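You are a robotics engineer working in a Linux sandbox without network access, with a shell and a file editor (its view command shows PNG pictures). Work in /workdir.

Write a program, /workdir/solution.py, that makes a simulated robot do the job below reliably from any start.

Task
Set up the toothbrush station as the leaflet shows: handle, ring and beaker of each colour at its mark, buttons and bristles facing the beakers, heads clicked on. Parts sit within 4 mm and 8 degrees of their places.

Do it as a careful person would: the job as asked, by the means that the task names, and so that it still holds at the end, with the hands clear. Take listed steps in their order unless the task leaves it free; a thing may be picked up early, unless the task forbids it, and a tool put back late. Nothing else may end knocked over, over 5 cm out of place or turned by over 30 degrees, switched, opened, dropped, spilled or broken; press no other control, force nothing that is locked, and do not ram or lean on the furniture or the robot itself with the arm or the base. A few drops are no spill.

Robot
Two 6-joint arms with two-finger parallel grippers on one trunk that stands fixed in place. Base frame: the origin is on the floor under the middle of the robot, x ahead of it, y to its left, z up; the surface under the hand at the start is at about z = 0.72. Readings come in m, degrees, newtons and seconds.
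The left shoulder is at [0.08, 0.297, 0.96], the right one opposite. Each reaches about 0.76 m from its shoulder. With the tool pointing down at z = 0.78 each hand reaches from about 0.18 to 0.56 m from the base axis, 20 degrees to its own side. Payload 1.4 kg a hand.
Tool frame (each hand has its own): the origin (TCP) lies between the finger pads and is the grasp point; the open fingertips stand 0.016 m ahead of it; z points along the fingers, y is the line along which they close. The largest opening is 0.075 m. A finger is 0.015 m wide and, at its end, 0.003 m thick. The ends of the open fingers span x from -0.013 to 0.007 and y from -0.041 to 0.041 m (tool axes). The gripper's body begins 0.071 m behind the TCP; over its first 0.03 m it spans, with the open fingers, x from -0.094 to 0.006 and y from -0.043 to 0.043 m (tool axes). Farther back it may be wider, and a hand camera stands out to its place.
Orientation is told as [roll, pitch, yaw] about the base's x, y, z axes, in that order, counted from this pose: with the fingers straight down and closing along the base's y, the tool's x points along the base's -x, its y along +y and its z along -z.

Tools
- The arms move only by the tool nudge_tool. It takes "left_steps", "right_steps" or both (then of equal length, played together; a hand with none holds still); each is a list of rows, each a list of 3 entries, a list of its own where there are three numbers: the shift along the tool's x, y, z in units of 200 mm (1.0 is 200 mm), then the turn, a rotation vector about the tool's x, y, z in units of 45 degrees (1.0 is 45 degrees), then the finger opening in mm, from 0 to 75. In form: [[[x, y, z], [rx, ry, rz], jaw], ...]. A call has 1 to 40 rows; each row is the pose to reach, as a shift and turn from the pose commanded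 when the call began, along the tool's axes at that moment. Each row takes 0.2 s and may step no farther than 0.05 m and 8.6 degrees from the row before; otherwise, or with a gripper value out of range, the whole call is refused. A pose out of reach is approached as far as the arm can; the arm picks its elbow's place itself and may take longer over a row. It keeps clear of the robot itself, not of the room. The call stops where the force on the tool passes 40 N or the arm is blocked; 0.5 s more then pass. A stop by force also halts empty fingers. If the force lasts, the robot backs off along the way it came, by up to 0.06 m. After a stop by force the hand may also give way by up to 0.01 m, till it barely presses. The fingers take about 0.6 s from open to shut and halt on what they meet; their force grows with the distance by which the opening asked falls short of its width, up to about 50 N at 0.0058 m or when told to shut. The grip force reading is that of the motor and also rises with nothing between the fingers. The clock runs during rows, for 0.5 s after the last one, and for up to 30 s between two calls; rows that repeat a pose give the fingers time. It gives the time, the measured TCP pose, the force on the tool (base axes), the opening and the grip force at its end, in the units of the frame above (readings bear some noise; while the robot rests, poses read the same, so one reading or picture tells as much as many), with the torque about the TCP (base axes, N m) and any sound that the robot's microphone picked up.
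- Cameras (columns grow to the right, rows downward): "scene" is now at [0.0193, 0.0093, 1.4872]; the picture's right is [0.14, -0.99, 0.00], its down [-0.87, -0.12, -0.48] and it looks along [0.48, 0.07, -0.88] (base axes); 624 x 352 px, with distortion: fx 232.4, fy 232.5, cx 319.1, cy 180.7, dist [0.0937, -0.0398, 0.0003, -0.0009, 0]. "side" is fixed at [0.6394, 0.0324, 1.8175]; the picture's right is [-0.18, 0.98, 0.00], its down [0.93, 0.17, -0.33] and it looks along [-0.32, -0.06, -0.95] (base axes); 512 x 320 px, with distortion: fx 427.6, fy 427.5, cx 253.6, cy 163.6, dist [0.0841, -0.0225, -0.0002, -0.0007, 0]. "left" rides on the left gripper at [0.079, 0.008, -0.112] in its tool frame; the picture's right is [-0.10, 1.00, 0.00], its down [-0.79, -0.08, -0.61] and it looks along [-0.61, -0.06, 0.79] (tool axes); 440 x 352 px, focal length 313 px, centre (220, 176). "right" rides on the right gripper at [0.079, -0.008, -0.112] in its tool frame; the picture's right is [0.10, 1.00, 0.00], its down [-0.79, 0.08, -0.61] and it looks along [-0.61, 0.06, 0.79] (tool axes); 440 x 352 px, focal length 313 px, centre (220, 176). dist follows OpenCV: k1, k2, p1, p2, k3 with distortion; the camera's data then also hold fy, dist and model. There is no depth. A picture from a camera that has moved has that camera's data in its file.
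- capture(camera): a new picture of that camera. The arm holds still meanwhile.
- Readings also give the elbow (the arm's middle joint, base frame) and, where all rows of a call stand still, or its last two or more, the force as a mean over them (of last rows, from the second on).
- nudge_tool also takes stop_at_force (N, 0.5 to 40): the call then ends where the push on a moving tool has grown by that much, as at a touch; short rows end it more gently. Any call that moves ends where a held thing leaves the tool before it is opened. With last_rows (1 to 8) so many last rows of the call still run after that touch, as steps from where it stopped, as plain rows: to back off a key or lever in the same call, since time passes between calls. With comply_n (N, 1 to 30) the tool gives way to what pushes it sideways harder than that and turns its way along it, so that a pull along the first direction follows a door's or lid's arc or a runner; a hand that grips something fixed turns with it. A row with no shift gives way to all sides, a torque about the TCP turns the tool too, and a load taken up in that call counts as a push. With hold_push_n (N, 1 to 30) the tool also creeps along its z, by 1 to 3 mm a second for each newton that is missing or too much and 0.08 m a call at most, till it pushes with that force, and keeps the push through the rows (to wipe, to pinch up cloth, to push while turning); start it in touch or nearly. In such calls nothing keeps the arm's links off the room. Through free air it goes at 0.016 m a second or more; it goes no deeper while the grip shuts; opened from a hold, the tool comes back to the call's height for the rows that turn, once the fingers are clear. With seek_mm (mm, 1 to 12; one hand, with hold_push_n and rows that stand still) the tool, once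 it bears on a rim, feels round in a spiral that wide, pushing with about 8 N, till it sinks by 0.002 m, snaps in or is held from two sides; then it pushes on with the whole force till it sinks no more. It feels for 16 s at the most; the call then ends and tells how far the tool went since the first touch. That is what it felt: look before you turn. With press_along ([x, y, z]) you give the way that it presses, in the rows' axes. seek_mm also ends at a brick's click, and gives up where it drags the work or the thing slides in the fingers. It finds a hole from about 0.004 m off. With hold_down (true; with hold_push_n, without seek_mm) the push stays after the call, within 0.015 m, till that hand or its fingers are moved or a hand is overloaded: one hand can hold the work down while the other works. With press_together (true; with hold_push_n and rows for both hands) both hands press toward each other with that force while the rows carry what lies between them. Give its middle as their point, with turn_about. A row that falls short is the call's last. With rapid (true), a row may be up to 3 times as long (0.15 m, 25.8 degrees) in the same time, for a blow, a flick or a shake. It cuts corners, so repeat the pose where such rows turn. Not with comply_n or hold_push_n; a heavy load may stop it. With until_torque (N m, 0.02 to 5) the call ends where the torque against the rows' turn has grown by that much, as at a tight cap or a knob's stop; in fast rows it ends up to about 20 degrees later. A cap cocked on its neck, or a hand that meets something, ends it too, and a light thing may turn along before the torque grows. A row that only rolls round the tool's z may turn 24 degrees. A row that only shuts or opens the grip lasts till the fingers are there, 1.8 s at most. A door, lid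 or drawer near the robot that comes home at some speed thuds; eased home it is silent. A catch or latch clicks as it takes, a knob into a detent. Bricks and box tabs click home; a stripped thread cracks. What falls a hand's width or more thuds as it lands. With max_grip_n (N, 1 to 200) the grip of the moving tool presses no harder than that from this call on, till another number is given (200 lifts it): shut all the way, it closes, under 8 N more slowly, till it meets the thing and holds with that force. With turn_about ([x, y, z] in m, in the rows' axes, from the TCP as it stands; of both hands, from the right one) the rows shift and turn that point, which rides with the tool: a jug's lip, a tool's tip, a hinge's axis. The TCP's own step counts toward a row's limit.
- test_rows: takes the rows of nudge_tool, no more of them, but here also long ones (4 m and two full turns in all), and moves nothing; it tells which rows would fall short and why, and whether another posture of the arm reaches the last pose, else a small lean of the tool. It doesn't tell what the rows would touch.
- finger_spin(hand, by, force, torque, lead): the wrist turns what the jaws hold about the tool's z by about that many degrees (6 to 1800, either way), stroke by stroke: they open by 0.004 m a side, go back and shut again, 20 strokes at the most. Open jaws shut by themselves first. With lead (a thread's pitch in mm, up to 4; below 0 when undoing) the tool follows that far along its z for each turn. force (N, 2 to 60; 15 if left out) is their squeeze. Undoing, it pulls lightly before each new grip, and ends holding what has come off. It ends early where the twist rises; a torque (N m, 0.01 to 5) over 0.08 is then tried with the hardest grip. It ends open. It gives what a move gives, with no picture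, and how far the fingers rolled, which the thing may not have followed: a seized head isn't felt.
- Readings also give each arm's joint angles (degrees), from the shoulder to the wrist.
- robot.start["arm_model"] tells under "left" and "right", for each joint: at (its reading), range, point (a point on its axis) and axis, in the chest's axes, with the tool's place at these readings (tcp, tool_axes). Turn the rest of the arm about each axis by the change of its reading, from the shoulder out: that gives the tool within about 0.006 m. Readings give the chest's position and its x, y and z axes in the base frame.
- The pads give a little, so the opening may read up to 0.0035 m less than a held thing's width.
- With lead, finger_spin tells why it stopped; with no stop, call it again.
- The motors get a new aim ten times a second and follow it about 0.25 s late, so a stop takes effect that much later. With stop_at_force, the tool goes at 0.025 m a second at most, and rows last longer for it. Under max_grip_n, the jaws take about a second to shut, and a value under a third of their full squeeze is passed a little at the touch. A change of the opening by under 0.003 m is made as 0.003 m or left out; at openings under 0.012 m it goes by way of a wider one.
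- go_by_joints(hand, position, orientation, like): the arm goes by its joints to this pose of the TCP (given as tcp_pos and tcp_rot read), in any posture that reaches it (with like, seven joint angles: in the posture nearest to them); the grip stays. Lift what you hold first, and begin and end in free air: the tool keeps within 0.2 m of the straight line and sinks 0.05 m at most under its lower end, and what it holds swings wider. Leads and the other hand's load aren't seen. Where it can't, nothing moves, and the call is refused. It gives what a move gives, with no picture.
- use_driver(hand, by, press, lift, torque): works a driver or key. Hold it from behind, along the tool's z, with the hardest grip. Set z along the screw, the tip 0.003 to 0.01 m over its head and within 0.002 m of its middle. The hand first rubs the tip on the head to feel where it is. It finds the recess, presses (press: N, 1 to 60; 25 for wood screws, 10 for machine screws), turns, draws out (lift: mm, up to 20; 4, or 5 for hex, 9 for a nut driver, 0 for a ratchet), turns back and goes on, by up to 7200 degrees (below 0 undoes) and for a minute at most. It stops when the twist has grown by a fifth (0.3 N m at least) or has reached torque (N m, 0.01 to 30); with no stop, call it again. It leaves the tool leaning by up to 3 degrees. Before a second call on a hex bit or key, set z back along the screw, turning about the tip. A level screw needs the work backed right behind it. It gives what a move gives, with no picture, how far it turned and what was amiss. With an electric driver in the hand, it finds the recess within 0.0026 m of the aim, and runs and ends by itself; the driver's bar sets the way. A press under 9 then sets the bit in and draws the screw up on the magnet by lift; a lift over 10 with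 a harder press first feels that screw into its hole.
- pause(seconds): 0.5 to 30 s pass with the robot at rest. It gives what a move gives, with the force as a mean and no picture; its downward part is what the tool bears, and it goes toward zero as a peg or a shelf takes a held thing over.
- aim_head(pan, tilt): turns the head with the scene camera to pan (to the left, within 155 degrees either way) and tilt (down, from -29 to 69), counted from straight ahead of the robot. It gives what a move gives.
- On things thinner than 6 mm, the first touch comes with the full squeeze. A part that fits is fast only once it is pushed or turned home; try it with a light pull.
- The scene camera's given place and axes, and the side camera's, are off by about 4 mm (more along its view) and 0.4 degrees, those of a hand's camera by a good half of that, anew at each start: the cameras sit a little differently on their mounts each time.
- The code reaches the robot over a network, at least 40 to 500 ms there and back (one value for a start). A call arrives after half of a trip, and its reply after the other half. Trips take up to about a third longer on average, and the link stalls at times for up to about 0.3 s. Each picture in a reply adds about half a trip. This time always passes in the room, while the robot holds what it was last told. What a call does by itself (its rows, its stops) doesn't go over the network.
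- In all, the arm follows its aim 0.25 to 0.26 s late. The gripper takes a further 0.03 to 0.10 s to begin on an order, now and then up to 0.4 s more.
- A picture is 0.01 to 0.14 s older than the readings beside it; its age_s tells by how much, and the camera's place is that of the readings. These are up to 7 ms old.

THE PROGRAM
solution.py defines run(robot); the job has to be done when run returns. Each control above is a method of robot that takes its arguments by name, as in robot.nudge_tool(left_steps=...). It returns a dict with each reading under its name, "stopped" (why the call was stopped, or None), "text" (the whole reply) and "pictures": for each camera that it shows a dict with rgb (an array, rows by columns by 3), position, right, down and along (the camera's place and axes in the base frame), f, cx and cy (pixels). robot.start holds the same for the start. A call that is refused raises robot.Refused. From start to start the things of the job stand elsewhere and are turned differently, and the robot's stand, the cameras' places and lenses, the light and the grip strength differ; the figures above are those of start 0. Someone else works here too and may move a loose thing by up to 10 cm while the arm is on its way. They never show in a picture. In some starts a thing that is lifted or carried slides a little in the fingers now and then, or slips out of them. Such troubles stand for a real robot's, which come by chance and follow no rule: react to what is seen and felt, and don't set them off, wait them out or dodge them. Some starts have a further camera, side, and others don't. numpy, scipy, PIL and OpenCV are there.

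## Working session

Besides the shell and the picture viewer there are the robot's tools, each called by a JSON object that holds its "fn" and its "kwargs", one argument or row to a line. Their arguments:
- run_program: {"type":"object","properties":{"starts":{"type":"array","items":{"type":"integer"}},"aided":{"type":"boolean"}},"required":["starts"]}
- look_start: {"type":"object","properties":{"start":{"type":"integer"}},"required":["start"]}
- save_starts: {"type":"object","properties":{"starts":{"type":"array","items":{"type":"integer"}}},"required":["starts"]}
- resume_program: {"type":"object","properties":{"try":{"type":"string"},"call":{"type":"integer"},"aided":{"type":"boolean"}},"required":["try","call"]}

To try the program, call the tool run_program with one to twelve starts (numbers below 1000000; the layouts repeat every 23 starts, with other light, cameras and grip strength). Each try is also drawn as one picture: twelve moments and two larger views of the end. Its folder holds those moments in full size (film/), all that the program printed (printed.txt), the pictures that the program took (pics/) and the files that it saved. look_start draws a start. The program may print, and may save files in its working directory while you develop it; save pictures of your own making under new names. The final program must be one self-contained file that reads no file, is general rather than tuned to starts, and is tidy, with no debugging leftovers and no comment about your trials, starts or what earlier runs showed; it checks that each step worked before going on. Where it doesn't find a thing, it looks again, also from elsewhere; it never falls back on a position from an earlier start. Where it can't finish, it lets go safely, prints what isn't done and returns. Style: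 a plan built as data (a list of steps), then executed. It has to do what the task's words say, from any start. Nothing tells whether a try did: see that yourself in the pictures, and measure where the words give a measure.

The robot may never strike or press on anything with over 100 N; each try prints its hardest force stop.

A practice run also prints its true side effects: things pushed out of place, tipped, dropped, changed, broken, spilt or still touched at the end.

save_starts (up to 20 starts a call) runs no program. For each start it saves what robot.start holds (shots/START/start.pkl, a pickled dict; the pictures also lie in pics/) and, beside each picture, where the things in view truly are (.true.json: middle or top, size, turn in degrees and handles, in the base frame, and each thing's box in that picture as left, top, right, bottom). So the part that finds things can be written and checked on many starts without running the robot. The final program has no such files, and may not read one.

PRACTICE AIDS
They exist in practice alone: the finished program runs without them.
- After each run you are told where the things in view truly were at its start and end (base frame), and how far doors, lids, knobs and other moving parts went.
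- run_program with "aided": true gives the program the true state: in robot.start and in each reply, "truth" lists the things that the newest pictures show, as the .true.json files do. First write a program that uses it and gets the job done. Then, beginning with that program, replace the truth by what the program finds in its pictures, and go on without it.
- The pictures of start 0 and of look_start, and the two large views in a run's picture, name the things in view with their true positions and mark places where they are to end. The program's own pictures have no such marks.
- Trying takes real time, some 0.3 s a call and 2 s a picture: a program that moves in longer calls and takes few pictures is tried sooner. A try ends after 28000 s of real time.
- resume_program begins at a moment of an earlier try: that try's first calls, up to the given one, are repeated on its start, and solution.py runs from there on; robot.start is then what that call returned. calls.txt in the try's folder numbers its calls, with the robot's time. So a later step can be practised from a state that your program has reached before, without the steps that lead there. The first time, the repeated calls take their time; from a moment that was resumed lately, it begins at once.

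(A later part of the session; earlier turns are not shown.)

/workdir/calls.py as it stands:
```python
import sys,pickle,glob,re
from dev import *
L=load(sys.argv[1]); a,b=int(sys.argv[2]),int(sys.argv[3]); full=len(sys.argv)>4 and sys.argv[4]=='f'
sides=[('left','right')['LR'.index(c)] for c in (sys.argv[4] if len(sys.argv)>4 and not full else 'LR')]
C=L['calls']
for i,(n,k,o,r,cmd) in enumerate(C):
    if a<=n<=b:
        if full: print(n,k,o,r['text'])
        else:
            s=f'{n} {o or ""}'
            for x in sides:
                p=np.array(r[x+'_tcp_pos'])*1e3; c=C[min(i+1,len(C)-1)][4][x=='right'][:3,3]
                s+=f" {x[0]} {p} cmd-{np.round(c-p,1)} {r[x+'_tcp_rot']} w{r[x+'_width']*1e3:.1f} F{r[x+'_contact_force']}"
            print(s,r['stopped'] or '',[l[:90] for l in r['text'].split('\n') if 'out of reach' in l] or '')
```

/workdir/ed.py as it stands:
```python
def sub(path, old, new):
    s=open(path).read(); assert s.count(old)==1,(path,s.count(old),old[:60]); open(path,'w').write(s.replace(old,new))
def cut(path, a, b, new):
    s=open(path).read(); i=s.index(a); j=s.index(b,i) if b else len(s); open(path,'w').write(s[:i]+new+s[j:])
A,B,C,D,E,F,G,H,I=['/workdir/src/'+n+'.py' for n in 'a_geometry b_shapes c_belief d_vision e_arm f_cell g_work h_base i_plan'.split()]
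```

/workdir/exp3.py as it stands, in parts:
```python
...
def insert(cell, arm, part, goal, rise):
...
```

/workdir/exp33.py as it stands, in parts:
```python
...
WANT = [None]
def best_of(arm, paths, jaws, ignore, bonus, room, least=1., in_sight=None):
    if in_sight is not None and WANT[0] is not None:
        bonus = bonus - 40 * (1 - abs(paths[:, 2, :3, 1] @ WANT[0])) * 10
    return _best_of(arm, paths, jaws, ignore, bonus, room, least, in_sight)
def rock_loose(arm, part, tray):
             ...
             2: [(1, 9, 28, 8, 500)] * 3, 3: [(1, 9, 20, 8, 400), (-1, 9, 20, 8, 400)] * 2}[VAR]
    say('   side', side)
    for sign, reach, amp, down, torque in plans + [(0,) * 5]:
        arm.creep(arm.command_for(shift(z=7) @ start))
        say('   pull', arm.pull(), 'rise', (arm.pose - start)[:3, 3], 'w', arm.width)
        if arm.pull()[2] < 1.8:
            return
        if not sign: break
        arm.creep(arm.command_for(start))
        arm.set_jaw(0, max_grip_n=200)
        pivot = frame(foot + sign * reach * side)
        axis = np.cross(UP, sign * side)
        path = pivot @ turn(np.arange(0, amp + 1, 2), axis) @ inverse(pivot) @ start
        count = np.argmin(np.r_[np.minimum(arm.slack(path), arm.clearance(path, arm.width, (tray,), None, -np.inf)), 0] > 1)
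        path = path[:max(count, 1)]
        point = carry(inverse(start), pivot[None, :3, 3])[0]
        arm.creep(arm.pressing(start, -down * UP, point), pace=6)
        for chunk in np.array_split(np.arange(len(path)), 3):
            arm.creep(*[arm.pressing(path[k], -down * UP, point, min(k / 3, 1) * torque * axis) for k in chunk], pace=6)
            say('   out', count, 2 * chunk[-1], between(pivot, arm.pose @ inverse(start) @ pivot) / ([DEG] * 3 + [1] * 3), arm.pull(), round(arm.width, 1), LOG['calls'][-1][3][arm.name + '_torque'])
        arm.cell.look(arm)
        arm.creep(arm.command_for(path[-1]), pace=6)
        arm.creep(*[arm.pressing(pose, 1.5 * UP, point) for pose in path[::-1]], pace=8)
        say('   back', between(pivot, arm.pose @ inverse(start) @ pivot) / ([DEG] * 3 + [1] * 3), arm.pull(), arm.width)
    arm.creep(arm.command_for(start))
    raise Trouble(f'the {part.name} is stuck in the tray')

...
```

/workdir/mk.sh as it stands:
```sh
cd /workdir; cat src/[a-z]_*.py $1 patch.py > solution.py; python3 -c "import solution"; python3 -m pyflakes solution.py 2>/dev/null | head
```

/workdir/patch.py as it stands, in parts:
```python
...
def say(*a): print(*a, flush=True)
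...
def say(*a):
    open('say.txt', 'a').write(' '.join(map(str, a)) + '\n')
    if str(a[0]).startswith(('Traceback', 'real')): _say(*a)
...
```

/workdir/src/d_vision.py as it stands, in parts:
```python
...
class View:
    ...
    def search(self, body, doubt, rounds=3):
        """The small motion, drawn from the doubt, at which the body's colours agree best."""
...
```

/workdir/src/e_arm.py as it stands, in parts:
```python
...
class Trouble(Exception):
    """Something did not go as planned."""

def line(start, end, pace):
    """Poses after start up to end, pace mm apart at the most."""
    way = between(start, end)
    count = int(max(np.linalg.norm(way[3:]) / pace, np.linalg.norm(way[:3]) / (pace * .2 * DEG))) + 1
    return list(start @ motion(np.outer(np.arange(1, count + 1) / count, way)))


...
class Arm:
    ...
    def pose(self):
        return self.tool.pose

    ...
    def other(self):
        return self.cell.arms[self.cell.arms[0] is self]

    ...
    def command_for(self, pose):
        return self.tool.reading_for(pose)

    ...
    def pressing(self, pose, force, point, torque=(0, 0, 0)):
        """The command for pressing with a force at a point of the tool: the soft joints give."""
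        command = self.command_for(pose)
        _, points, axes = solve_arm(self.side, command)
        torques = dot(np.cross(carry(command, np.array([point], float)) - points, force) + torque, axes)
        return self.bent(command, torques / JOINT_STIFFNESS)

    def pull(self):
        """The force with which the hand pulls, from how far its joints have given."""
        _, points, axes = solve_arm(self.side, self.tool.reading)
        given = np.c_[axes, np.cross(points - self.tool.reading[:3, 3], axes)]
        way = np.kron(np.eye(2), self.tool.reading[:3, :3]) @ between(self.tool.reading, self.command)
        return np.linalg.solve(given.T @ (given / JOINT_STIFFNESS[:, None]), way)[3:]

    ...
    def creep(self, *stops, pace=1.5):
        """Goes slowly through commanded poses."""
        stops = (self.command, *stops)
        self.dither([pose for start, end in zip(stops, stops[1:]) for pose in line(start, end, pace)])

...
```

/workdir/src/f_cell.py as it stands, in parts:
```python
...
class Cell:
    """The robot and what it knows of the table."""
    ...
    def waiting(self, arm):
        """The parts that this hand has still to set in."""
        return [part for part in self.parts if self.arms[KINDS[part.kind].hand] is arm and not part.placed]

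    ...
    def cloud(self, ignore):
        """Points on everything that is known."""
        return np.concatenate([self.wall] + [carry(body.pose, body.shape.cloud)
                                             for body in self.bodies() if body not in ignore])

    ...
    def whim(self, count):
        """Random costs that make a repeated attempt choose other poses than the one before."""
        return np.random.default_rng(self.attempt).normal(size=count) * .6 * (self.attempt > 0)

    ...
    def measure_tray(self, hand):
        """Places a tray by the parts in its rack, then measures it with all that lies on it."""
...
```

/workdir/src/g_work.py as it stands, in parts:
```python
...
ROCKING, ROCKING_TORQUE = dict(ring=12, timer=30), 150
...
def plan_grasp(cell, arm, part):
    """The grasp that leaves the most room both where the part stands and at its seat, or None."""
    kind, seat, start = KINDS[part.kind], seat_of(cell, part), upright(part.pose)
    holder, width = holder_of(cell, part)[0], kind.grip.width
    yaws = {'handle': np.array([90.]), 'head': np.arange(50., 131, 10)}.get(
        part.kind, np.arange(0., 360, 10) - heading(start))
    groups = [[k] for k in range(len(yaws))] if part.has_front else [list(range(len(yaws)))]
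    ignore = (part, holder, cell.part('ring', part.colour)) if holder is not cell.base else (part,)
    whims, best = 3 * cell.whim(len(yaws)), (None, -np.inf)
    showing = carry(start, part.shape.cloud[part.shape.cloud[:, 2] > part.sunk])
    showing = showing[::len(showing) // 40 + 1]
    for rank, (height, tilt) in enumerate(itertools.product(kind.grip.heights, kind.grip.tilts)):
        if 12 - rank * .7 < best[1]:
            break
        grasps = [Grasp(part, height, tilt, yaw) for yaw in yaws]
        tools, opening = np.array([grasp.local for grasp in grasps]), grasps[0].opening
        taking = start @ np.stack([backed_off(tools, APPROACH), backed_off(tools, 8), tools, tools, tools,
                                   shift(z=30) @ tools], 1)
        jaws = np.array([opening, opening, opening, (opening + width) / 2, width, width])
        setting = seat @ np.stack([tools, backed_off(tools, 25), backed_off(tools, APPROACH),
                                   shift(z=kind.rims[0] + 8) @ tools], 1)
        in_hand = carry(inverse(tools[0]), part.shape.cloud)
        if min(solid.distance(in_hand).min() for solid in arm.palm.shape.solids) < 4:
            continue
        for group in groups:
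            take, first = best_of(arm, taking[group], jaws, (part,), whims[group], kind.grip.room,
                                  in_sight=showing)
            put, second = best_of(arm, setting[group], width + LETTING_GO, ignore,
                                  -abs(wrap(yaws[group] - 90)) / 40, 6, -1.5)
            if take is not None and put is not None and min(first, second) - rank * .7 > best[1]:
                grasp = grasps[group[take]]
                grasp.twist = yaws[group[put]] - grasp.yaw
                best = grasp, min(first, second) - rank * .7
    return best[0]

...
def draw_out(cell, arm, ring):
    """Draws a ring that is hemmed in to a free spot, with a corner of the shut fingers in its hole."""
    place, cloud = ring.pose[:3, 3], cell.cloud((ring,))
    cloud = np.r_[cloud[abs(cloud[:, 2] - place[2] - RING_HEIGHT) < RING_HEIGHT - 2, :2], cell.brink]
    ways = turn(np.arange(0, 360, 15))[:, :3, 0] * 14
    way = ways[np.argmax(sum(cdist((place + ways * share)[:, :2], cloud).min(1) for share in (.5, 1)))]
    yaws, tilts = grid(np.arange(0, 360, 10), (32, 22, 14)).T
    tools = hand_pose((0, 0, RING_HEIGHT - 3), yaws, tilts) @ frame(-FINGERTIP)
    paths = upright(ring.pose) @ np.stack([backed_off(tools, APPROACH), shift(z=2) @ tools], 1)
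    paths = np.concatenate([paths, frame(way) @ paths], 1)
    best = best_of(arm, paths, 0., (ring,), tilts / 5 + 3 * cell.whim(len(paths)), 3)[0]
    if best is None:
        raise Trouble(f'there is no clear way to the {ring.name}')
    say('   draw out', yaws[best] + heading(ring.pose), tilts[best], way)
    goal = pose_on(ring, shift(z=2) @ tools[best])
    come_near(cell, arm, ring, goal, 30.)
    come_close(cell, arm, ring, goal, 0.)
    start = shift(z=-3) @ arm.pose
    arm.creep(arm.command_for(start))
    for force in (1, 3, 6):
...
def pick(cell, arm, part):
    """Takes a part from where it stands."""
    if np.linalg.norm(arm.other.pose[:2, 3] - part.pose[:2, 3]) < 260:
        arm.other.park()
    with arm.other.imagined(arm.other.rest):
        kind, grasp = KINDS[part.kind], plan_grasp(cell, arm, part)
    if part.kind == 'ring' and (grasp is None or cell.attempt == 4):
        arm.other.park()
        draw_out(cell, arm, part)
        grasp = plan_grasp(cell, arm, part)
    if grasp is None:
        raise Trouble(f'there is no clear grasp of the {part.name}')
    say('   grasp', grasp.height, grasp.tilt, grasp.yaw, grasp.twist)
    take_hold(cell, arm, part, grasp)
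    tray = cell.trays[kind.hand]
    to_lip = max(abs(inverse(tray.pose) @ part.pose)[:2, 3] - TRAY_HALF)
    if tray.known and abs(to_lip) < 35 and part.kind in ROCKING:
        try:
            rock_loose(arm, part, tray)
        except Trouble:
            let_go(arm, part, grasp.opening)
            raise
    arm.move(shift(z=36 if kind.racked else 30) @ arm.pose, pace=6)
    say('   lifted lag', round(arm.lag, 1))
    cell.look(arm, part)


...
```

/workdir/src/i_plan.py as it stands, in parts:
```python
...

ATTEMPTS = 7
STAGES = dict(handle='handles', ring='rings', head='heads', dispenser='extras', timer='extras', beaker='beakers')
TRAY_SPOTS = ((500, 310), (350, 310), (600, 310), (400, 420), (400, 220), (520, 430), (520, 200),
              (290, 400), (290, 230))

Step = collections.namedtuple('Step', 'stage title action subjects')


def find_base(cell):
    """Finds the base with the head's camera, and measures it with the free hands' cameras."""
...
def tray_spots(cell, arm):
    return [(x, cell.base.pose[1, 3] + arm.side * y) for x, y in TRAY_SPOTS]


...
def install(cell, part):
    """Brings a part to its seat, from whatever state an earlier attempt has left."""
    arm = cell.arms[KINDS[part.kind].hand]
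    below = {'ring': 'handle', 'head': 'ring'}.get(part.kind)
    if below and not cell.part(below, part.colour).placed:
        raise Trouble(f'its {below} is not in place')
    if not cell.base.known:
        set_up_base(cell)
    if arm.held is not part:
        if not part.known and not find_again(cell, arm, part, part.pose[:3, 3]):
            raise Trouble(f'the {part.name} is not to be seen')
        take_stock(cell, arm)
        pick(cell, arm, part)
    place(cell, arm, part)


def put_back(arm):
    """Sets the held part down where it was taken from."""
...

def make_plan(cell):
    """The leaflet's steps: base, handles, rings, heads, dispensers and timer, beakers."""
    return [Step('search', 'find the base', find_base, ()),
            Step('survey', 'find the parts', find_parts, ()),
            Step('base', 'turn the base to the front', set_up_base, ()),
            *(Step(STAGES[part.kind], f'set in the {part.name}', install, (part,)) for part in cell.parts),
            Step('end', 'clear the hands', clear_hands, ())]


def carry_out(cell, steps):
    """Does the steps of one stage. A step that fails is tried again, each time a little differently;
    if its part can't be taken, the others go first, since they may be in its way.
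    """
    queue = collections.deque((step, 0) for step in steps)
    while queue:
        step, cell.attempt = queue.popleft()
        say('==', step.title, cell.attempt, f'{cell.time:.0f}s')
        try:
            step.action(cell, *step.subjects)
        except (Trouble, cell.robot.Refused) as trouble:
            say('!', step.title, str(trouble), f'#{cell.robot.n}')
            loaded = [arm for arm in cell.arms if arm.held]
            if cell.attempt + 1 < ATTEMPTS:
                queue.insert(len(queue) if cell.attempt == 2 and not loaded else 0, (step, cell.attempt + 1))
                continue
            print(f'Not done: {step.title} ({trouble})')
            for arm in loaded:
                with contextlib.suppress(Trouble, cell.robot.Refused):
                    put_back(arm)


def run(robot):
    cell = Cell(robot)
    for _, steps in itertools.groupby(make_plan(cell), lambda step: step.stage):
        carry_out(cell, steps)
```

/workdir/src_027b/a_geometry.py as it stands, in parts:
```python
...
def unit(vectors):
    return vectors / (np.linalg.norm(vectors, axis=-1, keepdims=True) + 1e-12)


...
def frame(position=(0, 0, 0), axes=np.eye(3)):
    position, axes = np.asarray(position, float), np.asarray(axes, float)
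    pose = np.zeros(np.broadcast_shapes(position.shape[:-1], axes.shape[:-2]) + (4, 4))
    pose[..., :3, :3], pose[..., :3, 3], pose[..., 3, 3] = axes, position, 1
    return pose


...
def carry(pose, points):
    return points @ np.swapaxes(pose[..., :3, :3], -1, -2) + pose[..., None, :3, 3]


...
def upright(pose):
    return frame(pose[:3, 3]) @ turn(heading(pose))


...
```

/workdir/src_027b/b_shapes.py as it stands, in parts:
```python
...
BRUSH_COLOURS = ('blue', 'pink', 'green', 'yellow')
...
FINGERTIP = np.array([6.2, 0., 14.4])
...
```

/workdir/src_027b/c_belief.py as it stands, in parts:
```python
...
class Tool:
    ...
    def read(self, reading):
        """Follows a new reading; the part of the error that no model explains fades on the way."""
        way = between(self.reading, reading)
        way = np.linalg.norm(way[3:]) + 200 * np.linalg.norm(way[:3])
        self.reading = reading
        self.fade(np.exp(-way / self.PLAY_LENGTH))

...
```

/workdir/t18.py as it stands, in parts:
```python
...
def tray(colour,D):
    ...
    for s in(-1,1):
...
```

```bash
cd /workdir && python3 - <<'E'
from ed import *
sub(E, '''def line(start, end, pace):''', '''class Stuck(Trouble):
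    """A part does not come free with a fair pull."""


def line(start, end, pace):''')
sub(G, "raise Trouble(f'the {part.name} is stuck in the tray')", "raise Stuck(f'the {part.name} is stuck in the tray')")
sub(G, "if tray.known and abs(to_lip) < 35 and part.kind in ROCKING:", "if part.kind in ROCKING and (abs(to_lip) < 35 or not tray.known):")
sub(G, '''    arm.creep(arm.command_for(start))
    for force in (1, 3, 6):
        arm.creep(arm.pressing(frame(way) @ start, force * unit(way), FINGERTIP))
        say('   drawn', (arm.pose - start)[:3, 3], arm.force)
        if (arm.pose - start)[:3, 3] @ unit(way) > 10:
            break
''', '''    for share in (0, 1.1, 1.5, 2):
        arm.creep(arm.command_for(frame(share * way) @ start))
        say('   drawn', (arm.pose - start)[:3, 3], arm.force)
        if (arm.pose - start)[:3, 3] @ unit(way) > 11:
            break
''')
sub(G, '''    best = best_of(arm, paths, 0., (ring,), tilts / 5 + 3 * cell.whim(len(paths)), 3)[0]
''', '''    best = best_of(arm, paths, 0., (ring,), tilts / 5 + 3 * cell.whim(len(paths)), 3, in_sight=landmarks(ring))[0]
''')
sub(G, '''    showing = carry(start, part.shape.cloud[part.shape.cloud[:, 2] > part.sunk])
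    showing = showing[::len(showing) // 40 + 1]
''', '')
sub(G, "in_sight=showing)", "in_sight=landmarks(part))")
sub(G, '''def best_of(arm''', '''def landmarks(part):
    """Some points on what shows of a standing part."""
    points = part.shape.cloud[part.shape.cloud[:, 2] > part.sunk]
    return carry(upright(part.pose), points[::len(points) // 40 + 1])


def best_of(arm''')
s = open(I).read()
s = s.replace('''ATTEMPTS = 7
STAGES = dict(handle='handles', ring='rings', head='heads', dispenser='extras', timer='extras', beaker='beakers')
''', '''ATTEMPTS, ATTEMPTS_IF_STUCK = 7, 2
STAGES_TO_WAIT = {2: 1, 4: 2}
STAGES = dict(handle=2, ring=3, head=4, dispenser=5, timer=5, beaker=6)
BELOW = dict(ring='handle', head='ring')
''')
s = s.replace('''Step = collections.namedtuple('Step', 'stage title action subjects')
''', '''Step = collections.namedtuple('Step', 'stage title action subjects after')
Step.__doc__ = """stage is the step's number on the leaflet; after is the title of the step that it needs."""
''')
s = s.replace("below = {'ring': 'handle', 'head': 'ring'}.get(part.kind)", "below = BELOW.get(part.kind)")
s = s[:s.index('def make_plan')] + '''def make_plan(cell):
    """The leaflet's steps: base, handles, rings, heads, dispensers and timer, beakers."""
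    plan = [Step(0, 'find the base', find_base, (), None),
            Step(0, 'find the parts', find_parts, (), 'find the base'),
            Step(1, 'turn the base to the front', set_up_base, (), 'find the parts')]
    for part in cell.parts:
        after = f'set in the {part.colour} {BELOW[part.kind]}' if part.kind in BELOW else plan[2].title
        plan.append(Step(STAGES[part.kind], f'set in the {part.name}', install, (part,), after))
    return plan + [Step(np.inf, 'clear the hands', clear_hands, (), None)]


def carry_out(cell, plan):
    """Does the steps in their order. A step that fails is tried again, each time a little differently.

    If its part can't be taken, the rest of its stage goes first, and later the next stage too,
    since their parts may be in its way.
    """
    queue = [(step, 0) for step in plan]
    while queue:
        titles = [step.title for step, _ in queue]
        step, cell.attempt = queue.pop([step.after in titles for step, _ in queue].index(False))
        say('==', step.title, cell.attempt, f'{cell.time:.0f}s')
        try:
            step.action(cell, *step.subjects)
        except (Trouble, cell.robot.Refused) as trouble:
            say('!', step.title, str(trouble), f'#{cell.robot.n}')
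            loaded = [arm for arm in cell.arms if arm.held]
            if cell.attempt + 1 < (ATTEMPTS_IF_STUCK if isinstance(trouble, Stuck) else ATTEMPTS):
                wait = 0 if loaded else STAGES_TO_WAIT.get(cell.attempt, 0)
                ahead = sum(other.stage < step.stage + wait for other, _ in queue) if wait else 0
                queue.insert(ahead, (step, cell.attempt + 1))
                continue
            print(f'Not done: {step.title} ({trouble})')
            for arm in loaded:
                with contextlib.suppress(Trouble, cell.robot.Refused):
                    put_back(arm)


def run(robot):
    cell = Cell(robot)
    carry_out(cell, make_plan(cell))
'''
open(I, 'w').write(s)
E
cat > exp35.py <<'E'
def run(robot):
    cell = Cell(robot)
    find_base(cell)
    arm = cell.arms[0]
    cell.search(arm, cell.waiting(arm), tray_spots(cell, arm)); cell.measure_tray(0)
    for colour in BRUSH_COLOURS:
        ring = cell.part('ring', colour)
        if not ring.known: continue
        before = ring.pose[:3, 3].copy()
        say('==', ring.name, before)
        try: draw_out(cell, arm, ring); say('   MOVED', ring.pose[:3, 3] - before)
        except Trouble as e: say('!', e)
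E
sh mk.sh exp35.py; cat src/h_base.py | sed -n 1,137p
```

```text
# ---------------------------------------------------------------------------- moving the base

BASE_WEIGHT = 12.
BASE_RIM = np.r_[grid(np.linspace(-1, 1, 13), (-1, 1), (0,)),
                 grid((-1, 1), np.linspace(-1, 1, 5), (0,))] * np.r_[BASE_HALF, 0]

BLOCK_DEPTH = BASE_HALF[1] - BLOCK_FRONT

BaseGrip = collections.namedtuple('BaseGrip', 'local width lift borne point')
BaseGrip.__doc__ = """The hand lifts the base by lift or else draws it, and bears a share of its weight at a point."""
BASE_GRIPS = (
    [BaseGrip(hand_pose((0, POCKET_Y, 35), yaw, tilt), BLOCK_DEPTH, 12, 1., (0, 8, 14))
     for tilt in (10, 0, 22, -12, 34) for yaw in (0, 180)]
    + [BaseGrip(hand_pose((x, POCKET_Y, 22), yaw, tilt) @ frame(-FINGERTIP), BLOCK_DEPTH, 0, .3, (x, 20, 14))
       for x in (-60, 60, -120, 120) for tilt in (15, 35, 55) for yaw in (0, 180)]
    + [BaseGrip(hand_pose((x, RECESS_Y, SEAT_Z), yaw, tilt) @ frame(-FINGERTIP), 24, 0, -.2, (0, 8, 14))
       for x in (0, -74, 74) for tilt in (20, 35, 50) for yaw in (90, 270)])


def on_table(places):
    """Poses of the base from rows of x, y and heading."""
    return shift(places[..., 0], places[..., 1], TABLE) @ turn(places[..., 2])


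def comfort(cell, poses):
    """For poses of the base, how far the arms stay from their limits; far off they are softer."""
    worst = np.full(len(poses), 20.)
    for part in cell.parts:
        if abs(MARK_X[part.colour]) < 50:
            continue
        kind, (holder, seat) = KINDS[part.kind], holder_of(cell, part)
        seat = seat if holder is cell.base else holder_of(cell, holder)[1] @ seat
        yaws = (90,) if part.kind in ('handle', 'dispenser') else (70, 90, 110)
        tools = np.array([Grasp(part, kind.grip.heights[0], tilt, yaw).local
                          for tilt in kind.grip.tilts[:4] for yaw in yaws])
        tools, arm = poses[:, None] @ seat @ shift(z=kind.rims[0]) @ tools, cell.arms[kind.hand]
        gaps = cell.trunk[0].distance(carry(tools, arm.palm.shape.corners[::3])).min(-1)
        worst = np.minimum(worst, np.minimum(joint_slack(arm.side, tools), gaps / 2).max(1))
    return worst - 12 * ramp(poses[:, 0, 3], 460, 560) - abs(wrap(heading(poses) + 90)) / 2


def base_route(cell):
    """Poses that lead the base to where both arms reach all seats; none if it is there already."""
    start = np.r_[cell.base.pose[:2, 3], heading(cell.base.pose)]

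    def room(places):
        return cell.room_at(carry(on_table(places), BASE_RIM)).min(-1)

    goals = grid(np.arange(340, 570, 10), np.arange(-180, 181, 10), np.arange(-125, -54, 5))
    brink = np.median(cell.brink[:, 0])
    goals = goals[(room(goals) > 9) & (carry(on_table(goals), BASE_RIM)[..., 0].min(-1) > brink + 10)]
    ease = comfort(cell, on_table(np.r_[goals, [start]]))
    if ease[-1] >= min(ease.max() - 3, 12):
        return []
    goal = goals[np.argmax(ease[:-1] + np.minimum(room(goals), 25) / 8
                           - np.linalg.norm(goals[:, :2] - start[:2], axis=1) / 200)]
    best = None, np.inf
    short = wrap(goal[2] - start[2])
    for swing in (short, short - 360 * np.sign(short)):
        end = np.r_[goal[:2], start[2] + swing]
        for via in [None, *grid(np.arange(max(330, brink + 80), 510, 15), goal[1] + np.arange(-45, 46, 5))]:
            keys = np.array([start, end] if via is None else
                            [start, np.r_[via, start[2]], np.r_[via, end[2]], end])
            along = np.r_[0, np.cumsum(np.linalg.norm(np.diff(keys, axis=0) * [1, 1, 2], axis=1))]
            steps = np.linspace(0, along[-1], int(along[-1] / 6) + 2)
            places = np.stack([np.interp(steps, along, column) for column in keys.T], 1)
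            wanted = np.minimum(room(start) + steps / 5, 9)
            cost = along[-1] + 40 * (wanted - room(places)).max(initial=0) + places[:, 0].mean() / 2
            if cost < best[1]:
                best = on_table(places), cost
    return best[0]


def choose_base_grip(cell, route):
    """The arm and the grip that take the base farthest along a route, and how far that is."""
    best = None, 1
    for arm, (rank, grip) in itertools.product(cell.arms, enumerate(BASE_GRIPS)):
        tools = np.r_[[backed_off(route[0] @ grip.local, APPROACH)], shift(z=grip.lift) @ route @ grip.local]
        slack = arm.slack(tools)
        count = np.argmin(np.r_[slack, 0] > 6) - 1
        merit = count * (1 if grip.lift else .2) + min(slack[:count + 2].min(), 25) / 10 - rank / 20
        if arm.held or count < 3 or merit < best[1]:
            continue
        with arm.other.imagined(arm.other.rest):
            gaps = arm.clearance(tools[:count + 1:2], grip.width + 26, (cell.base,), floor_height=-np.inf)
        if gaps.min() > 8:
            best = (arm, grip, count), merit
    if best[0] is None:
        raise Trouble('there is no clear grip on the base')
    return best[0]


def move_base(cell, route):
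    """Carries the base by its block, or draws it by a wall, along as much of a route as it can."""
    base = cell.base
    arm, grip, count = choose_base_grip(cell, route)
    say('   base grip', arm.name, grip.width, count, len(route), route[count - 1][:2, 3], heading(route[count - 1]))
    arm.other.park()
    arm.travel(backed_off(base.pose @ grip.local, APPROACH), grip.width + 26)
    if not cell.look(arm)[base] or np.linalg.norm(base.pose[:3, 3] - route[0][:3, 3]) > 15:
        base.known = False
        raise Trouble('the base is no longer where it was')
    arm.move(backed_off(base.pose @ grip.local, 25), pace=8)
    for _ in range(2):
        arm.settle(base.pose @ grip.local)
    arm.set_jaw(0, max_grip_n=200)
    say('   width', arm.width)
    if abs(arm.width - grip.width) < 5:
        base.attach(arm.tool)
        hand, point = inverse(base.local), carry(base.local, np.array([grip.point], float))[0]
        raised = [arm.pressing(shift(z=grip.lift) @ pose @ hand, grip.borne * BASE_WEIGHT * UP, point)
                  for pose in route[:count]]
        arm.follow(line(arm.command, raised[0], 5) + raised[1:] + raised[-1:] * 2)
        say('   carried', base.pose[:3, 3], heading(base.pose), lean(base.pose))
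        lag = frame((route[count - 1] - base.pose)[:3, 3] * [1, 1, 0])
        arm.creep(arm.command_for(lag @ route[count - 1] @ hand), pace=3)
        arm.creep(arm.command_for(shift(z=TABLE - base.pose[2, 3]) @ upright(base.pose) @ hand), pace=3)
        say('   set', base.pose[:3, 3], heading(base.pose), lean(base.pose))
        base.restart(None, shift(*base.pose[:2, 3], TABLE) @ turn(heading(base.pose)),
                     spread(sigmas(.7, 3, 6, 2)))
    arm.set_jaw(grip.width + 20)
    arm.move(backed_off(arm.pose, APPROACH + 25), pace=8)
    if not cell.measure_base(arm, (0,)):
        base.known = False
        raise Trouble('the base is not where it was set down')


def arrange_base(cell):
    """Turns the base to face the robot, within easy reach of both arms."""
    for _ in range(8):
        route = base_route(cell)
        if not len(route):
            return
        move_base(cell, route)
    raise Trouble('the base does not come within reach')
```

{"fn": "run_program", "kwargs": {
  "starts": [12,4,5,8],
  "aided": true
}}

```text
start 12: the program ran to its end; ended at 205 s after 91 calls; force stops 0; side effects: none; picture: runs/035_start12/film.png
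truly, at the start (base frame, m): toothbrush station base middle [0.545, 0.096, 0.737], turned -103.0 degrees; blue brush handle middle [0.62, 0.384, 0.796], turned -90.0 degrees; blue marker ring middle [0.417, 0.423, 0.729], turned -81.0 degrees; pink brush handle middle [0.62, 0.508, 0.796], turned -90.0 degrees; pink marker ring middle [0.432, 0.34, 0.729], turned -100.0 degrees; green brush handle middle [0.62, 0.322, 0.796], turned -90.0 degrees; green marker ring middle [0.447, 0.477, 0.729], turned 101.0 degrees; yellow brush handle middle [0.62, 0.446, 0.796], turned -90.0 degrees; yellow marker ring middle [0.461, 0.402, 0.729], turned 162.0 degrees; blue rinsing beaker middle [0.535, -0.27, 0.764], turned -90.0 degrees; pink rinsing beaker middle [0.44, -0.16, 0.764], turned -90.0 degrees; green rinsing beaker middle [0.535, -0.16, 0.764], turned -90.0 degrees; yellow rinsing beaker middle [0.44, -0.27, 0.764], turned -90.0 degrees; mint toothpaste dispenser middle [0.628, -0.29, 0.779], turned -90.0 degrees; sand timer middle [0.628, -0.215, 0.766], turned -90.0 degrees; orange toothpaste dispenser middle [0.628, -0.14, 0.779], turned -90.0 degrees
truly, at the end (base frame, m): toothbrush station base middle [0.545, 0.096, 0.737], turned -103.0 degrees; blue brush handle middle [0.62, 0.384, 0.796], turned -90.0 degrees; blue marker ring middle [0.418, 0.422, 0.729], turned -81.0 degrees; pink brush handle middle [0.62, 0.508, 0.796], turned -90.0 degrees; pink marker ring middle [0.429, 0.347, 0.729], turned -91.0 degrees; green brush handle middle [0.62, 0.322, 0.796], turned -90.0 degrees; green marker ring middle [0.449, 0.475, 0.729], turned 113.0 degrees; yellow brush handle middle [0.62, 0.446, 0.796], turned -90.0 degrees; yellow marker ring middle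 [0.471, 0.41, 0.729], turned 166.0 degrees; blue rinsing beaker middle [0.535, -0.27, 0.764], turned -90.0 degrees; pink rinsing beaker middle [0.44, -0.16, 0.764], turned -90.0 degrees; green rinsing beaker middle [0.535, -0.16, 0.764], turned -90.0 degrees; yellow rinsing beaker middle [0.44, -0.27, 0.764], turned -90.0 degrees; mint toothpaste dispenser middle [0.628, -0.29, 0.779], turned -90.0 degrees; sand timer middle [0.628, -0.215, 0.766], turned -90.0 degrees; orange toothpaste dispenser middle [0.628, -0.14, 0.779], turned -90.0 degrees
real 195s cpu 7s

start 4: the program ran to its end; ended at 207 s after 95 calls; force stops 0; side effects: station head green is still touched; picture: runs/035_start4/film.png
truly, at the start (base frame, m): toothbrush station base middle [0.41, -0.101, 0.737], turned -139.0 degrees; blue brush handle middle [0.52, 0.184, 0.796], turned -90.0 degrees; blue marker ring middle [0.312, 0.245, 0.729], turned -132.0 degrees; pink brush handle middle [0.52, 0.308, 0.796], turned -90.0 degrees; pink marker ring middle [0.32, 0.125, 0.729], turned -172.0 degrees; green brush handle middle [0.52, 0.122, 0.796], turned -90.0 degrees; green marker ring middle [0.316, 0.309, 0.729], turned -55.0 degrees; yellow brush handle middle [0.52, 0.246, 0.796], turned -90.0 degrees; yellow marker ring middle [0.358, 0.158, 0.729], turned -54.0 degrees; blue rinsing beaker middle [0.435, -0.47, 0.764], turned -90.0 degrees; pink rinsing beaker middle [0.34, -0.36, 0.764], turned -90.0 degrees; green rinsing beaker middle [0.435, -0.36, 0.764], turned -90.0 degrees; yellow rinsing beaker middle [0.34, -0.47, 0.764], turned -90.0 degrees; mint toothpaste dispenser middle [0.528, -0.49, 0.779], turned -90.0 degrees; sand timer middle [0.528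, -0.415, 0.766], turned -90.0 degrees; orange toothpaste dispenser middle [0.528, -0.34, 0.779], turned -90.0 degrees
truly, at the end (base frame, m): toothbrush station base middle [0.41, -0.101, 0.737], turned -139.0 degrees; blue brush handle middle [0.52, 0.184, 0.796], turned -90.0 degrees; blue marker ring middle [0.314, 0.241, 0.729], turned -131.0 degrees; pink brush handle middle [0.52, 0.308, 0.796], turned -90.0 degrees; pink marker ring middle [0.319, 0.133, 0.729], turned -164.0 degrees; green brush handle middle [0.52, 0.122, 0.796], turned -90.0 degrees; green marker ring middle [0.316, 0.306, 0.729], turned -51.0 degrees; yellow brush handle middle [0.52, 0.246, 0.796], turned -90.0 degrees; yellow marker ring middle [0.371, 0.152, 0.729], turned -50.0 degrees; blue rinsing beaker middle [0.435, -0.47, 0.764], turned -90.0 degrees; pink rinsing beaker middle [0.34, -0.36, 0.764], turned -90.0 degrees; green rinsing beaker middle [0.435, -0.36, 0.764], turned -90.0 degrees; yellow rinsing beaker middle [0.34, -0.47, 0.764], turned -90.0 degrees; mint toothpaste dispenser middle [0.528, -0.49, 0.779], turned -90.0 degrees; sand timer middle [0.528, -0.415, 0.766], turned -90.0 degrees; orange toothpaste dispenser middle [0.528, -0.34, 0.779], turned -90.0 degrees
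real 208s cpu 7s

start 5: the program ran to its end; ended at 100 s after 43 calls; force stops 0; side effects: none; picture: runs/035_start5/film.png
truly, at the start (base frame, m): toothbrush station base middle [0.541, 0.042, 0.737], turned -87.0 degrees; blue brush handle middle [0.57, 0.334, 0.796], turned -90.0 degrees; blue marker ring middle [0.438, 0.372, 0.729], turned 5.0 degrees; pink brush handle middle [0.57, 0.458, 0.796], turned -90.0 degrees; pink marker ring middle [0.416, 0.263, 0.729], turned -54.0 degrees; green brush handle middle [0.57, 0.272, 0.796], turned -90.0 degrees; green marker ring middle [0.367, 0.466, 0.729], turned 47.0 degrees; yellow brush handle middle [0.57, 0.396, 0.796], turned -90.0 degrees; yellow marker ring middle [0.364, 0.315, 0.729], turned 95.0 degrees; blue rinsing beaker middle [0.483, -0.319, 0.764], turned -88.0 degrees; pink rinsing beaker middle [0.384, -0.213, 0.764], turned -88.0 degrees; green rinsing beaker middle [0.479, -0.209, 0.764], turned -88.0 degrees; yellow rinsing beaker middle [0.388, -0.323, 0.764], turned -88.0 degrees; mint toothpaste dispenser middle [0.577, -0.336, 0.779], turned -88.0 degrees; sand timer middle [0.574, -0.261, 0.766], turned -88.0 degrees; orange toothpaste dispenser middle [0.571, -0.186, 0.779], turned -88.0 degrees
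truly, at the end (base frame, m): toothbrush station base middle [0.541, 0.042, 0.737], turned -87.0 degrees; blue brush handle middle [0.57, 0.334, 0.796], turned -90.0 degrees; blue marker ring middle [0.438, 0.372, 0.729], turned 5.0 degrees; pink brush handle middle [0.57, 0.458, 0.796], turned -90.0 degrees; pink marker ring middle [0.416, 0.263, 0.729], turned -54.0 degrees; green brush handle middle [0.57, 0.272, 0.796], turned -90.0 degrees; green marker ring middle [0.368, 0.467, 0.729], turned 38.0 degrees; yellow brush handle middle [0.57, 0.396, 0.796], turned -90.0 degrees; yellow marker ring middle [0.442, 0.32, 0.729], turned 106.0 degrees; blue rinsing beaker middle [0.483, -0.319, 0.764], turned -88.0 degrees; pink rinsing beaker middle [0.384, -0.213, 0.764], turned -88.0 degrees; green rinsing beaker middle [0.479, -0.209, 0.764], turned -88.0 degrees; yellow rinsing beaker middle [0.388, -0.323, 0.764], turned -88.0 degrees; mint toothpaste dispenser middle [0.577, -0.336, 0.779], turned -88.0 degrees; sand timer middle [0.574, -0.261, 0.766], turned -88.0 degrees; orange toothpaste dispenser middle [0.571, -0.186, 0.779], turned -88.0 degrees
real 97s cpu 6s

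start 8: the program ran to its end; ended at 250 s after 104 calls; force stops 0; side effects: none; picture: runs/035_start8/film.png
truly, at the start (base frame, m): toothbrush station base middle [0.514, 0.111, 0.737], turned -91.0 degrees; blue brush handle middle [0.62, 0.384, 0.796], turned -90.0 degrees; blue marker ring middle [0.486, 0.467, 0.729], turned 70.0 degrees; pink brush handle middle [0.62, 0.508, 0.796], turned -90.0 degrees; pink marker ring middle [0.44, 0.322, 0.729], turned -90.0 degrees; green brush handle middle [0.62, 0.322, 0.796], turned -90.0 degrees; green marker ring middle [0.484, 0.503, 0.729], turned -11.0 degrees; yellow brush handle middle [0.62, 0.446, 0.796], turned -90.0 degrees; yellow marker ring middle [0.424, 0.362, 0.729], turned 102.0 degrees; blue rinsing beaker middle [0.533, -0.27, 0.764], turned -87.0 degrees; pink rinsing beaker middle [0.433, -0.164, 0.764], turned -87.0 degrees; green rinsing beaker middle [0.528, -0.16, 0.764], turned -87.0 degrees; yellow rinsing beaker middle [0.438, -0.274, 0.764], turned -87.0 degrees; mint toothpaste dispenser middle [0.627, -0.286, 0.779], turned -87.0 degrees; sand timer middle [0.623, -0.211, 0.766], turned -87.0 degrees; orange toothpaste dispenser middle [0.62, -0.136, 0.779], turned -87.0 degrees
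truly, at the end (base frame, m): toothbrush station base middle [0.514, 0.111, 0.737], turned -91.0 degrees; blue brush handle middle [0.62, 0.384, 0.796], turned -90.0 degrees; blue marker ring middle [0.476, 0.455, 0.734], turned 133.0 degrees; pink brush handle middle [0.62, 0.508, 0.796], turned -90.0 degrees; pink marker ring middle [0.435, 0.322, 0.731], turned -95.0 degrees; green brush handle middle [0.62, 0.322, 0.796], turned -90.0 degrees; green marker ring middle [0.49, 0.497, 0.729], turned -55.0 degrees; yellow brush handle middle [0.62, 0.446, 0.796], turned -90.0 degrees; yellow marker ring middle [0.419, 0.361, 0.729], turned 127.0 degrees; blue rinsing beaker middle [0.533, -0.27, 0.764], turned -87.0 degrees; pink rinsing beaker middle [0.433, -0.164, 0.764], turned -87.0 degrees; green rinsing beaker middle [0.528, -0.16, 0.764], turned -87.0 degrees; yellow rinsing beaker middle [0.438, -0.274, 0.764], turned -87.0 degrees; mint toothpaste dispenser middle [0.627, -0.286, 0.779], turned -87.0 degrees; sand timer middle [0.623, -0.211, 0.766], turned -87.0 degrees; orange toothpaste dispenser middle [0.62, -0.136, 0.779], turned -87.0 degrees
real 255s cpu 8s
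```

```bash
cd /workdir; for k in 12 4 5 8; do echo "== $k"; grep -E "^==|draw|MOVED|^!|Trace|STOP" runs/035_start$k/say.txt | cut -c1-130; done
```

```text
== 12
== blue ring [419.3 427.  724.3]
   draw out -57.22733055249542 32.0 [  7.  -12.1   0. ]
   drawn [-0.1 -0.5  0.6] [-1.  -0.3  0.5]
   drawn [ 5.7 -9.5  1.8] [-0.1  0.5  1.4]
   MOVED [ 1.6 -3.4 -1.4]
== pink ring [434.8 343.4 724.8]
   draw out -72.13962424264463 32.0 [-7.  12.1  0. ]
   drawn [-0.1  0.1  1.2] [-0.8 -0.2  0.4]
   drawn [-5.8 10.9  1.5] [ 1.4 -0.1  0.9]
   MOVED [-3.3  8.1  0.6]
== green ring [449.7 481.4 724.4]
   draw out -43.61833306438038 32.0 [14.  0.  0.]
   drawn [0.6 0.6 2.3] [-0.3  0.3  1. ]
   drawn [10.5  0.3  4. ] [-2.5 -0.2  3.5]
   drawn [20.6  0.  -0.8] [-0.7 -1.4 -0.5]
   MOVED [ 2.  -1.7 -0.4]
== yellow ring [464.8 406.7 724.3]
   draw out -67.61481900607015 32.0 [9.9 9.9 0. ]
   drawn [1.  0.2 1.9] [-0.6 -0.3  1.4]
   drawn [12.3 10.2  3.8] [-0.3  0.5  1.2]
   MOVED [9.  7.9 0.6]
== 4
== blue ring [318.5 245.4 723.6]
   draw out -77.527114538592 32.0 [  3.6 -13.5   0. ]
   drawn [ 0.4 -0.4  1.3] [-0.4  0.5  0.5]
   drawn [ 2.5 -5.9  2.1] [-2.4  2.5  5.6]
   drawn [ 3.2 -7.8  2.2] [-1.6  4.3  7.3]
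   drawn [ 3.9 -9.9  2.3] [-3.5  4.8 10.5]
   MOVED [ 1.8 -6.2 -1. ]
== pink ring [326.2 124.4 723.6]
   draw out -97.18184868798677 32.0 [-3.6 13.5  0. ]
   drawn [ 0.7 -0.   2.2] [-1.   1.1  2.8]
   drawn [-2.5 11.9  0.3] [ 0.9 -1.1  0. ]
   MOVED [-1.  10.1  1. ]
== green ring [323.3 310.3 723.5]
   draw out -64.43537389476118 32.0 [ -3.6 -13.5   0. ]
   drawn [-0.  -0.1  0.6] [-0.5  0.1 -0.6]
   drawn [ 0.2 -9.6  1.9] [-1.3  0.9  3.2]
   drawn [  0.7 -11.6   2. ] [0.5 2.5 3.1]
   MOVED [-0.2 -4.4 -0.3]
== yellow ring [365.3 157.6 723.4]
   draw out -92.88936407802346 32.0 [13.5 -3.6  0. ]
   drawn [-0.5  0.5  0.2] [-1.6 -1.2  0.7]
   drawn [15.2 -4.3  1.2] [-0.3  0.3  1.1]
   MOVED [12.1 -5.1  1. ]
== 5
== blue ring [431.2 372.4 724.6]
   draw out -66.76584907606085 32.0 [-13.5  -3.6   0. ]
! the left hand fell short of its goal
== pink ring [409.1 263.2 725. ]
   draw out -77.09781917107212 32.0 [ -3.6 -13.5   0. ]
! the left hand fell short of its goal
== green ring [360.4 466.7 724. ]
   draw out -48.190386774375156 32.0 [ 9.9 -9.9  0. ]
   drawn [ 0.1 -0.   2.8] [ 0.  -0.5  1.6]
   drawn [10.6 -9.4  0.8] [-0.7  0.1 -0.8]
   MOVED [ 5.8  1.3 -5.1]
== yellow ring [358.8 313.7 724.5]
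   draw out -70.1387363010936 32.0 [  7.  -12.1   0. ]
! the yellow ring is no longer where it was
== 8
== blue ring [484.  460.4 724.9]
   draw out -58.45278189737158 32.0 [ -7.  -12.1   0. ]
   drawn [0.1 0.7 2.7] [1.1 0.3 0.5]
   drawn [-2.8 -7.5  3.5] [-0.2  0.9  0.9]
   drawn [ -3.8 -10.3   4. ] [2.2 1.8 0.4]
   drawn [-12.6 -19.    3.9] [-3.3 -1.3  2.2]
! the blue ring did not come along
== pink ring [436.3 315.9 724.1]
   draw out -37.98114138523938 32.0 [-13.5   3.6   0. ]
   drawn [1.9 0.  2.1] [0.1 0.7 1.2]
   drawn [-9.3  3.2  3.4] [ 2.2  0.  -0.1]
   drawn [-12.    4.5   4.2] [ 1.9  0.3 -0.4]
   MOVED [-7.   2.8  3.6]
== green ring [481.9 498.2 724.9]
   draw out -48.74062435368563 32.0 [ -3.6 -13.5   0. ]
   drawn [1.6 1.6 1.6] [-0.1  0.3  0. ]
   drawn [ -1.1 -10.5   2.1] [0.5 0.7 0.7]
   drawn [ -1.5 -14.6   2.6] [-0.5  0.4  0.2]
   MOVED [ 4.9 -6.1 -0.4]
== yellow ring [419.7 356.8 725.6]
   draw out -69.15710771689484 32.0 [-9.9 -9.9  0. ]
   drawn [1.6 0.4 0.9] [0.3 0.1 0.1]
   drawn [-6.1 -7.7  1.6] [0.3 0.6 0.3]
   drawn [ -9.3 -11.4   2.6] [1.  1.6 1.4]
   MOVED [-4.8 -0.9 -0.9]
```

```bash
cd /workdir && ls runs | cut -d_ -f1 | sort -u | tr '\n' ' '; grep -l "draw out" runs/*/say.txt; cat t35.py; cat fails.py
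```

```text
002 004 005 006 007 008 009 010 011 012 013 014 015 016 017 018 019 020 021 022 023 024 025 026 027 028 032 033 034 035 runs/023_start24/say.txt
runs/023_start29/say.txt
runs/023_start30/say.txt
runs/023_start40/say.txt
runs/027_start18/say.txt
runs/027_start30/say.txt
runs/028_start121/say.txt
runs/028_start127/say.txt
runs/035_start12/say.txt
runs/035_start4/say.txt
runs/035_start5/say.txt
runs/035_start8/say.txt
from sim import *
dev.Placing.lower=lambda s: s.arm.creep(s.command(0))
dev.Placing.snap_on=lambda s: s.arm.creep(s.command(0)) or True
_tr=Arm.travel
def tr(s,goal,jaw=None):
    try: _tr(s,goal,jaw)
    except Trouble:
        print('    from',s.pose[:3,3],round(heading(s.pose@FINGERS_DOWN)),'to',goal[:3,3],round(heading(goal@FINGERS_DOWN)),'slack',s.slack(np.array([s.pose,goal])),'gaps',s.clearance(np.array([s.pose,goal]),s.width),'lack',s.route(goal,s.width)[1],'other',s.other.pose[:3,3]); raise
Arm.travel=tr
_w=dev.watch; ANG=[]
def w(cell,car,goal,point,sub,anew=False):
    o=_w(cell,car,goal,point,sub,anew); d=point-o.camera.pose[:3,3]
    if sub[0].kind in('ring','head'): ANG.append('%s%s:%s'%(sub[0].colour[0],sub[0].kind[0],'none' if o is car else '%d/%d'%(wrap(np.degrees(np.arctan2(d[1],d[0]))-heading(goal@FINGERS_DOWN)),np.linalg.norm(d))))
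    return o
dev.watch=w
for k in map(int,sys.argv[1:]):
    c,R=make(k); t0=time.process_time()
    for a in c.arms: a.park()
    r=base_route(c); b=r[-1] if len(r) else c.base.pose; c.base.local=b
    for part in c.parts:
        arm=c.arms[KINDS[part.kind].hand]
        try: pick(c,arm,part); place(c,arm,part)
        except Trouble as e:
            print('  !',k,part.name,e); arm.held=None; arm.jaw=75
        part.restart(holder_of(c,part)[0],holder_of(c,part)[1],spread(sigmas(1,1,1,1))); part.placed=True
    print(k,b[:2,3],*ANG,'cpu %.0f'%(time.process_time()-t0),flush=True); ANG.clear()
import sys,glob,re,itertools
for f in sorted(glob.glob(f'/workdir/runs/{sys.argv[1]}*/say.txt')):
    out=[]
    for l in open(f):
        if l.startswith('!'):
            l=l.strip()[2:].replace('set in the ','').replace('turn the base to the front','base -'); w=l.split(); 
            out.append((w[0][0]+w[1][:4],' '.join(x for x in w[2:-1] if x not in('the',w[0],w[1],'is'))[:26],w[-1]))
        elif 'STOPPED' in l or 'thud' in l or 'Traceback' in l: out.append(('*',l.strip()[:60],''))
    print(f.split('/')[-2][9:],'::',' | '.join(f'{k[0]} {k[1]} {g[0][2]}'+(f' x{len(g)}' if len(g)>1 else '') for k,g in((k,list(g)) for k,g in itertools.groupby(out,lambda o:o[:2]))))
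```

```bash
cd /workdir && sed -n '/^== blue ring/,/^== pink/p' runs/035_start5/say.txt | cut -c1-160; sed -n '/^== blue ring/,/^== pink/p' runs/035_start4/say.txt | cut -c1-160; python3 calls.py 035_start5 24 30 L | cut -c1-200; rm -f v/a.png; cp runs/035_start4/film.png v/a.png
```

```text
== blue ring [431.2 372.4 724.6]
   draw out -66.76584907606085 32.0 [-13.5  -3.6   0. ]
! the left hand fell short of its goal
== pink ring [409.1 263.2 725. ]
== blue ring [318.5 245.4 723.6]
   draw out -77.527114538592 32.0 [  3.6 -13.5   0. ]
 #22 v8 L: base n113 0.88 x1 d2.8; left tray MISS n102 0.47 x2/n106 1.00 x3 d4.0; blue ring n34 1.00 x1 d1.4
   felt 1.3 lag 5.9
 #28 v9 L: blue ring n40 1.00 x0 d0.6
   drawn [ 0.4 -0.4  1.3] [-0.4  0.5  0.5]
   drawn [ 2.5 -5.9  2.1] [-2.4  2.5  5.6]
   drawn [ 3.2 -7.8  2.2] [-1.6  4.3  7.3]
   drawn [ 3.9 -9.9  2.3] [-3.5  4.8 10.5]
 #40 v10 L: base n262 0.92 x0 d0.4; blue ring n35 1.00 x2 d8.0
   MOVED [ 1.8 -6.2 -1. ]
== pink ring [326.2 124.4 723.6]
24  l [388.5 293.2 770. ] cmd-[-0.7 -0.2 -0.3] [-5.4, -29.9, -73.5] w29.6 F[0.2, 0.1, 0.7]  
25  l [350.2 490.5 788.1] cmd-[-1.4 -0.7 -2.8] [1.4, -32.2, -49.0] w29.6 F[-1.1, 0.6, 1.3]  
27  l [369.9 468.9 767.8] cmd-[-1.6 -2.  -3.1] [1.8, -32.9, -49.6] w12.6 F[-0.2, -0.2, 1.9]  
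28  l [368.6 467.6 758.3] cmd-[-0.6 -0.2 -0.4] [1.3, -33.1, -49.3] w12.6 F[0.0, 1.1, -0.4]  
29  l [370.  468.5 750.8] cmd-[-2.2 -1.1 -9.5] [1.6, -33.6, -49.1] w12.6 F[-0.5, 0.6, 5.6]  
30  l [367.1 467.2 760.8] cmd-[-0.3  0.9  0.8] [1.1, -33.5, -49.0] w12.6 F[1.0, -0.2, -1.2]  
```

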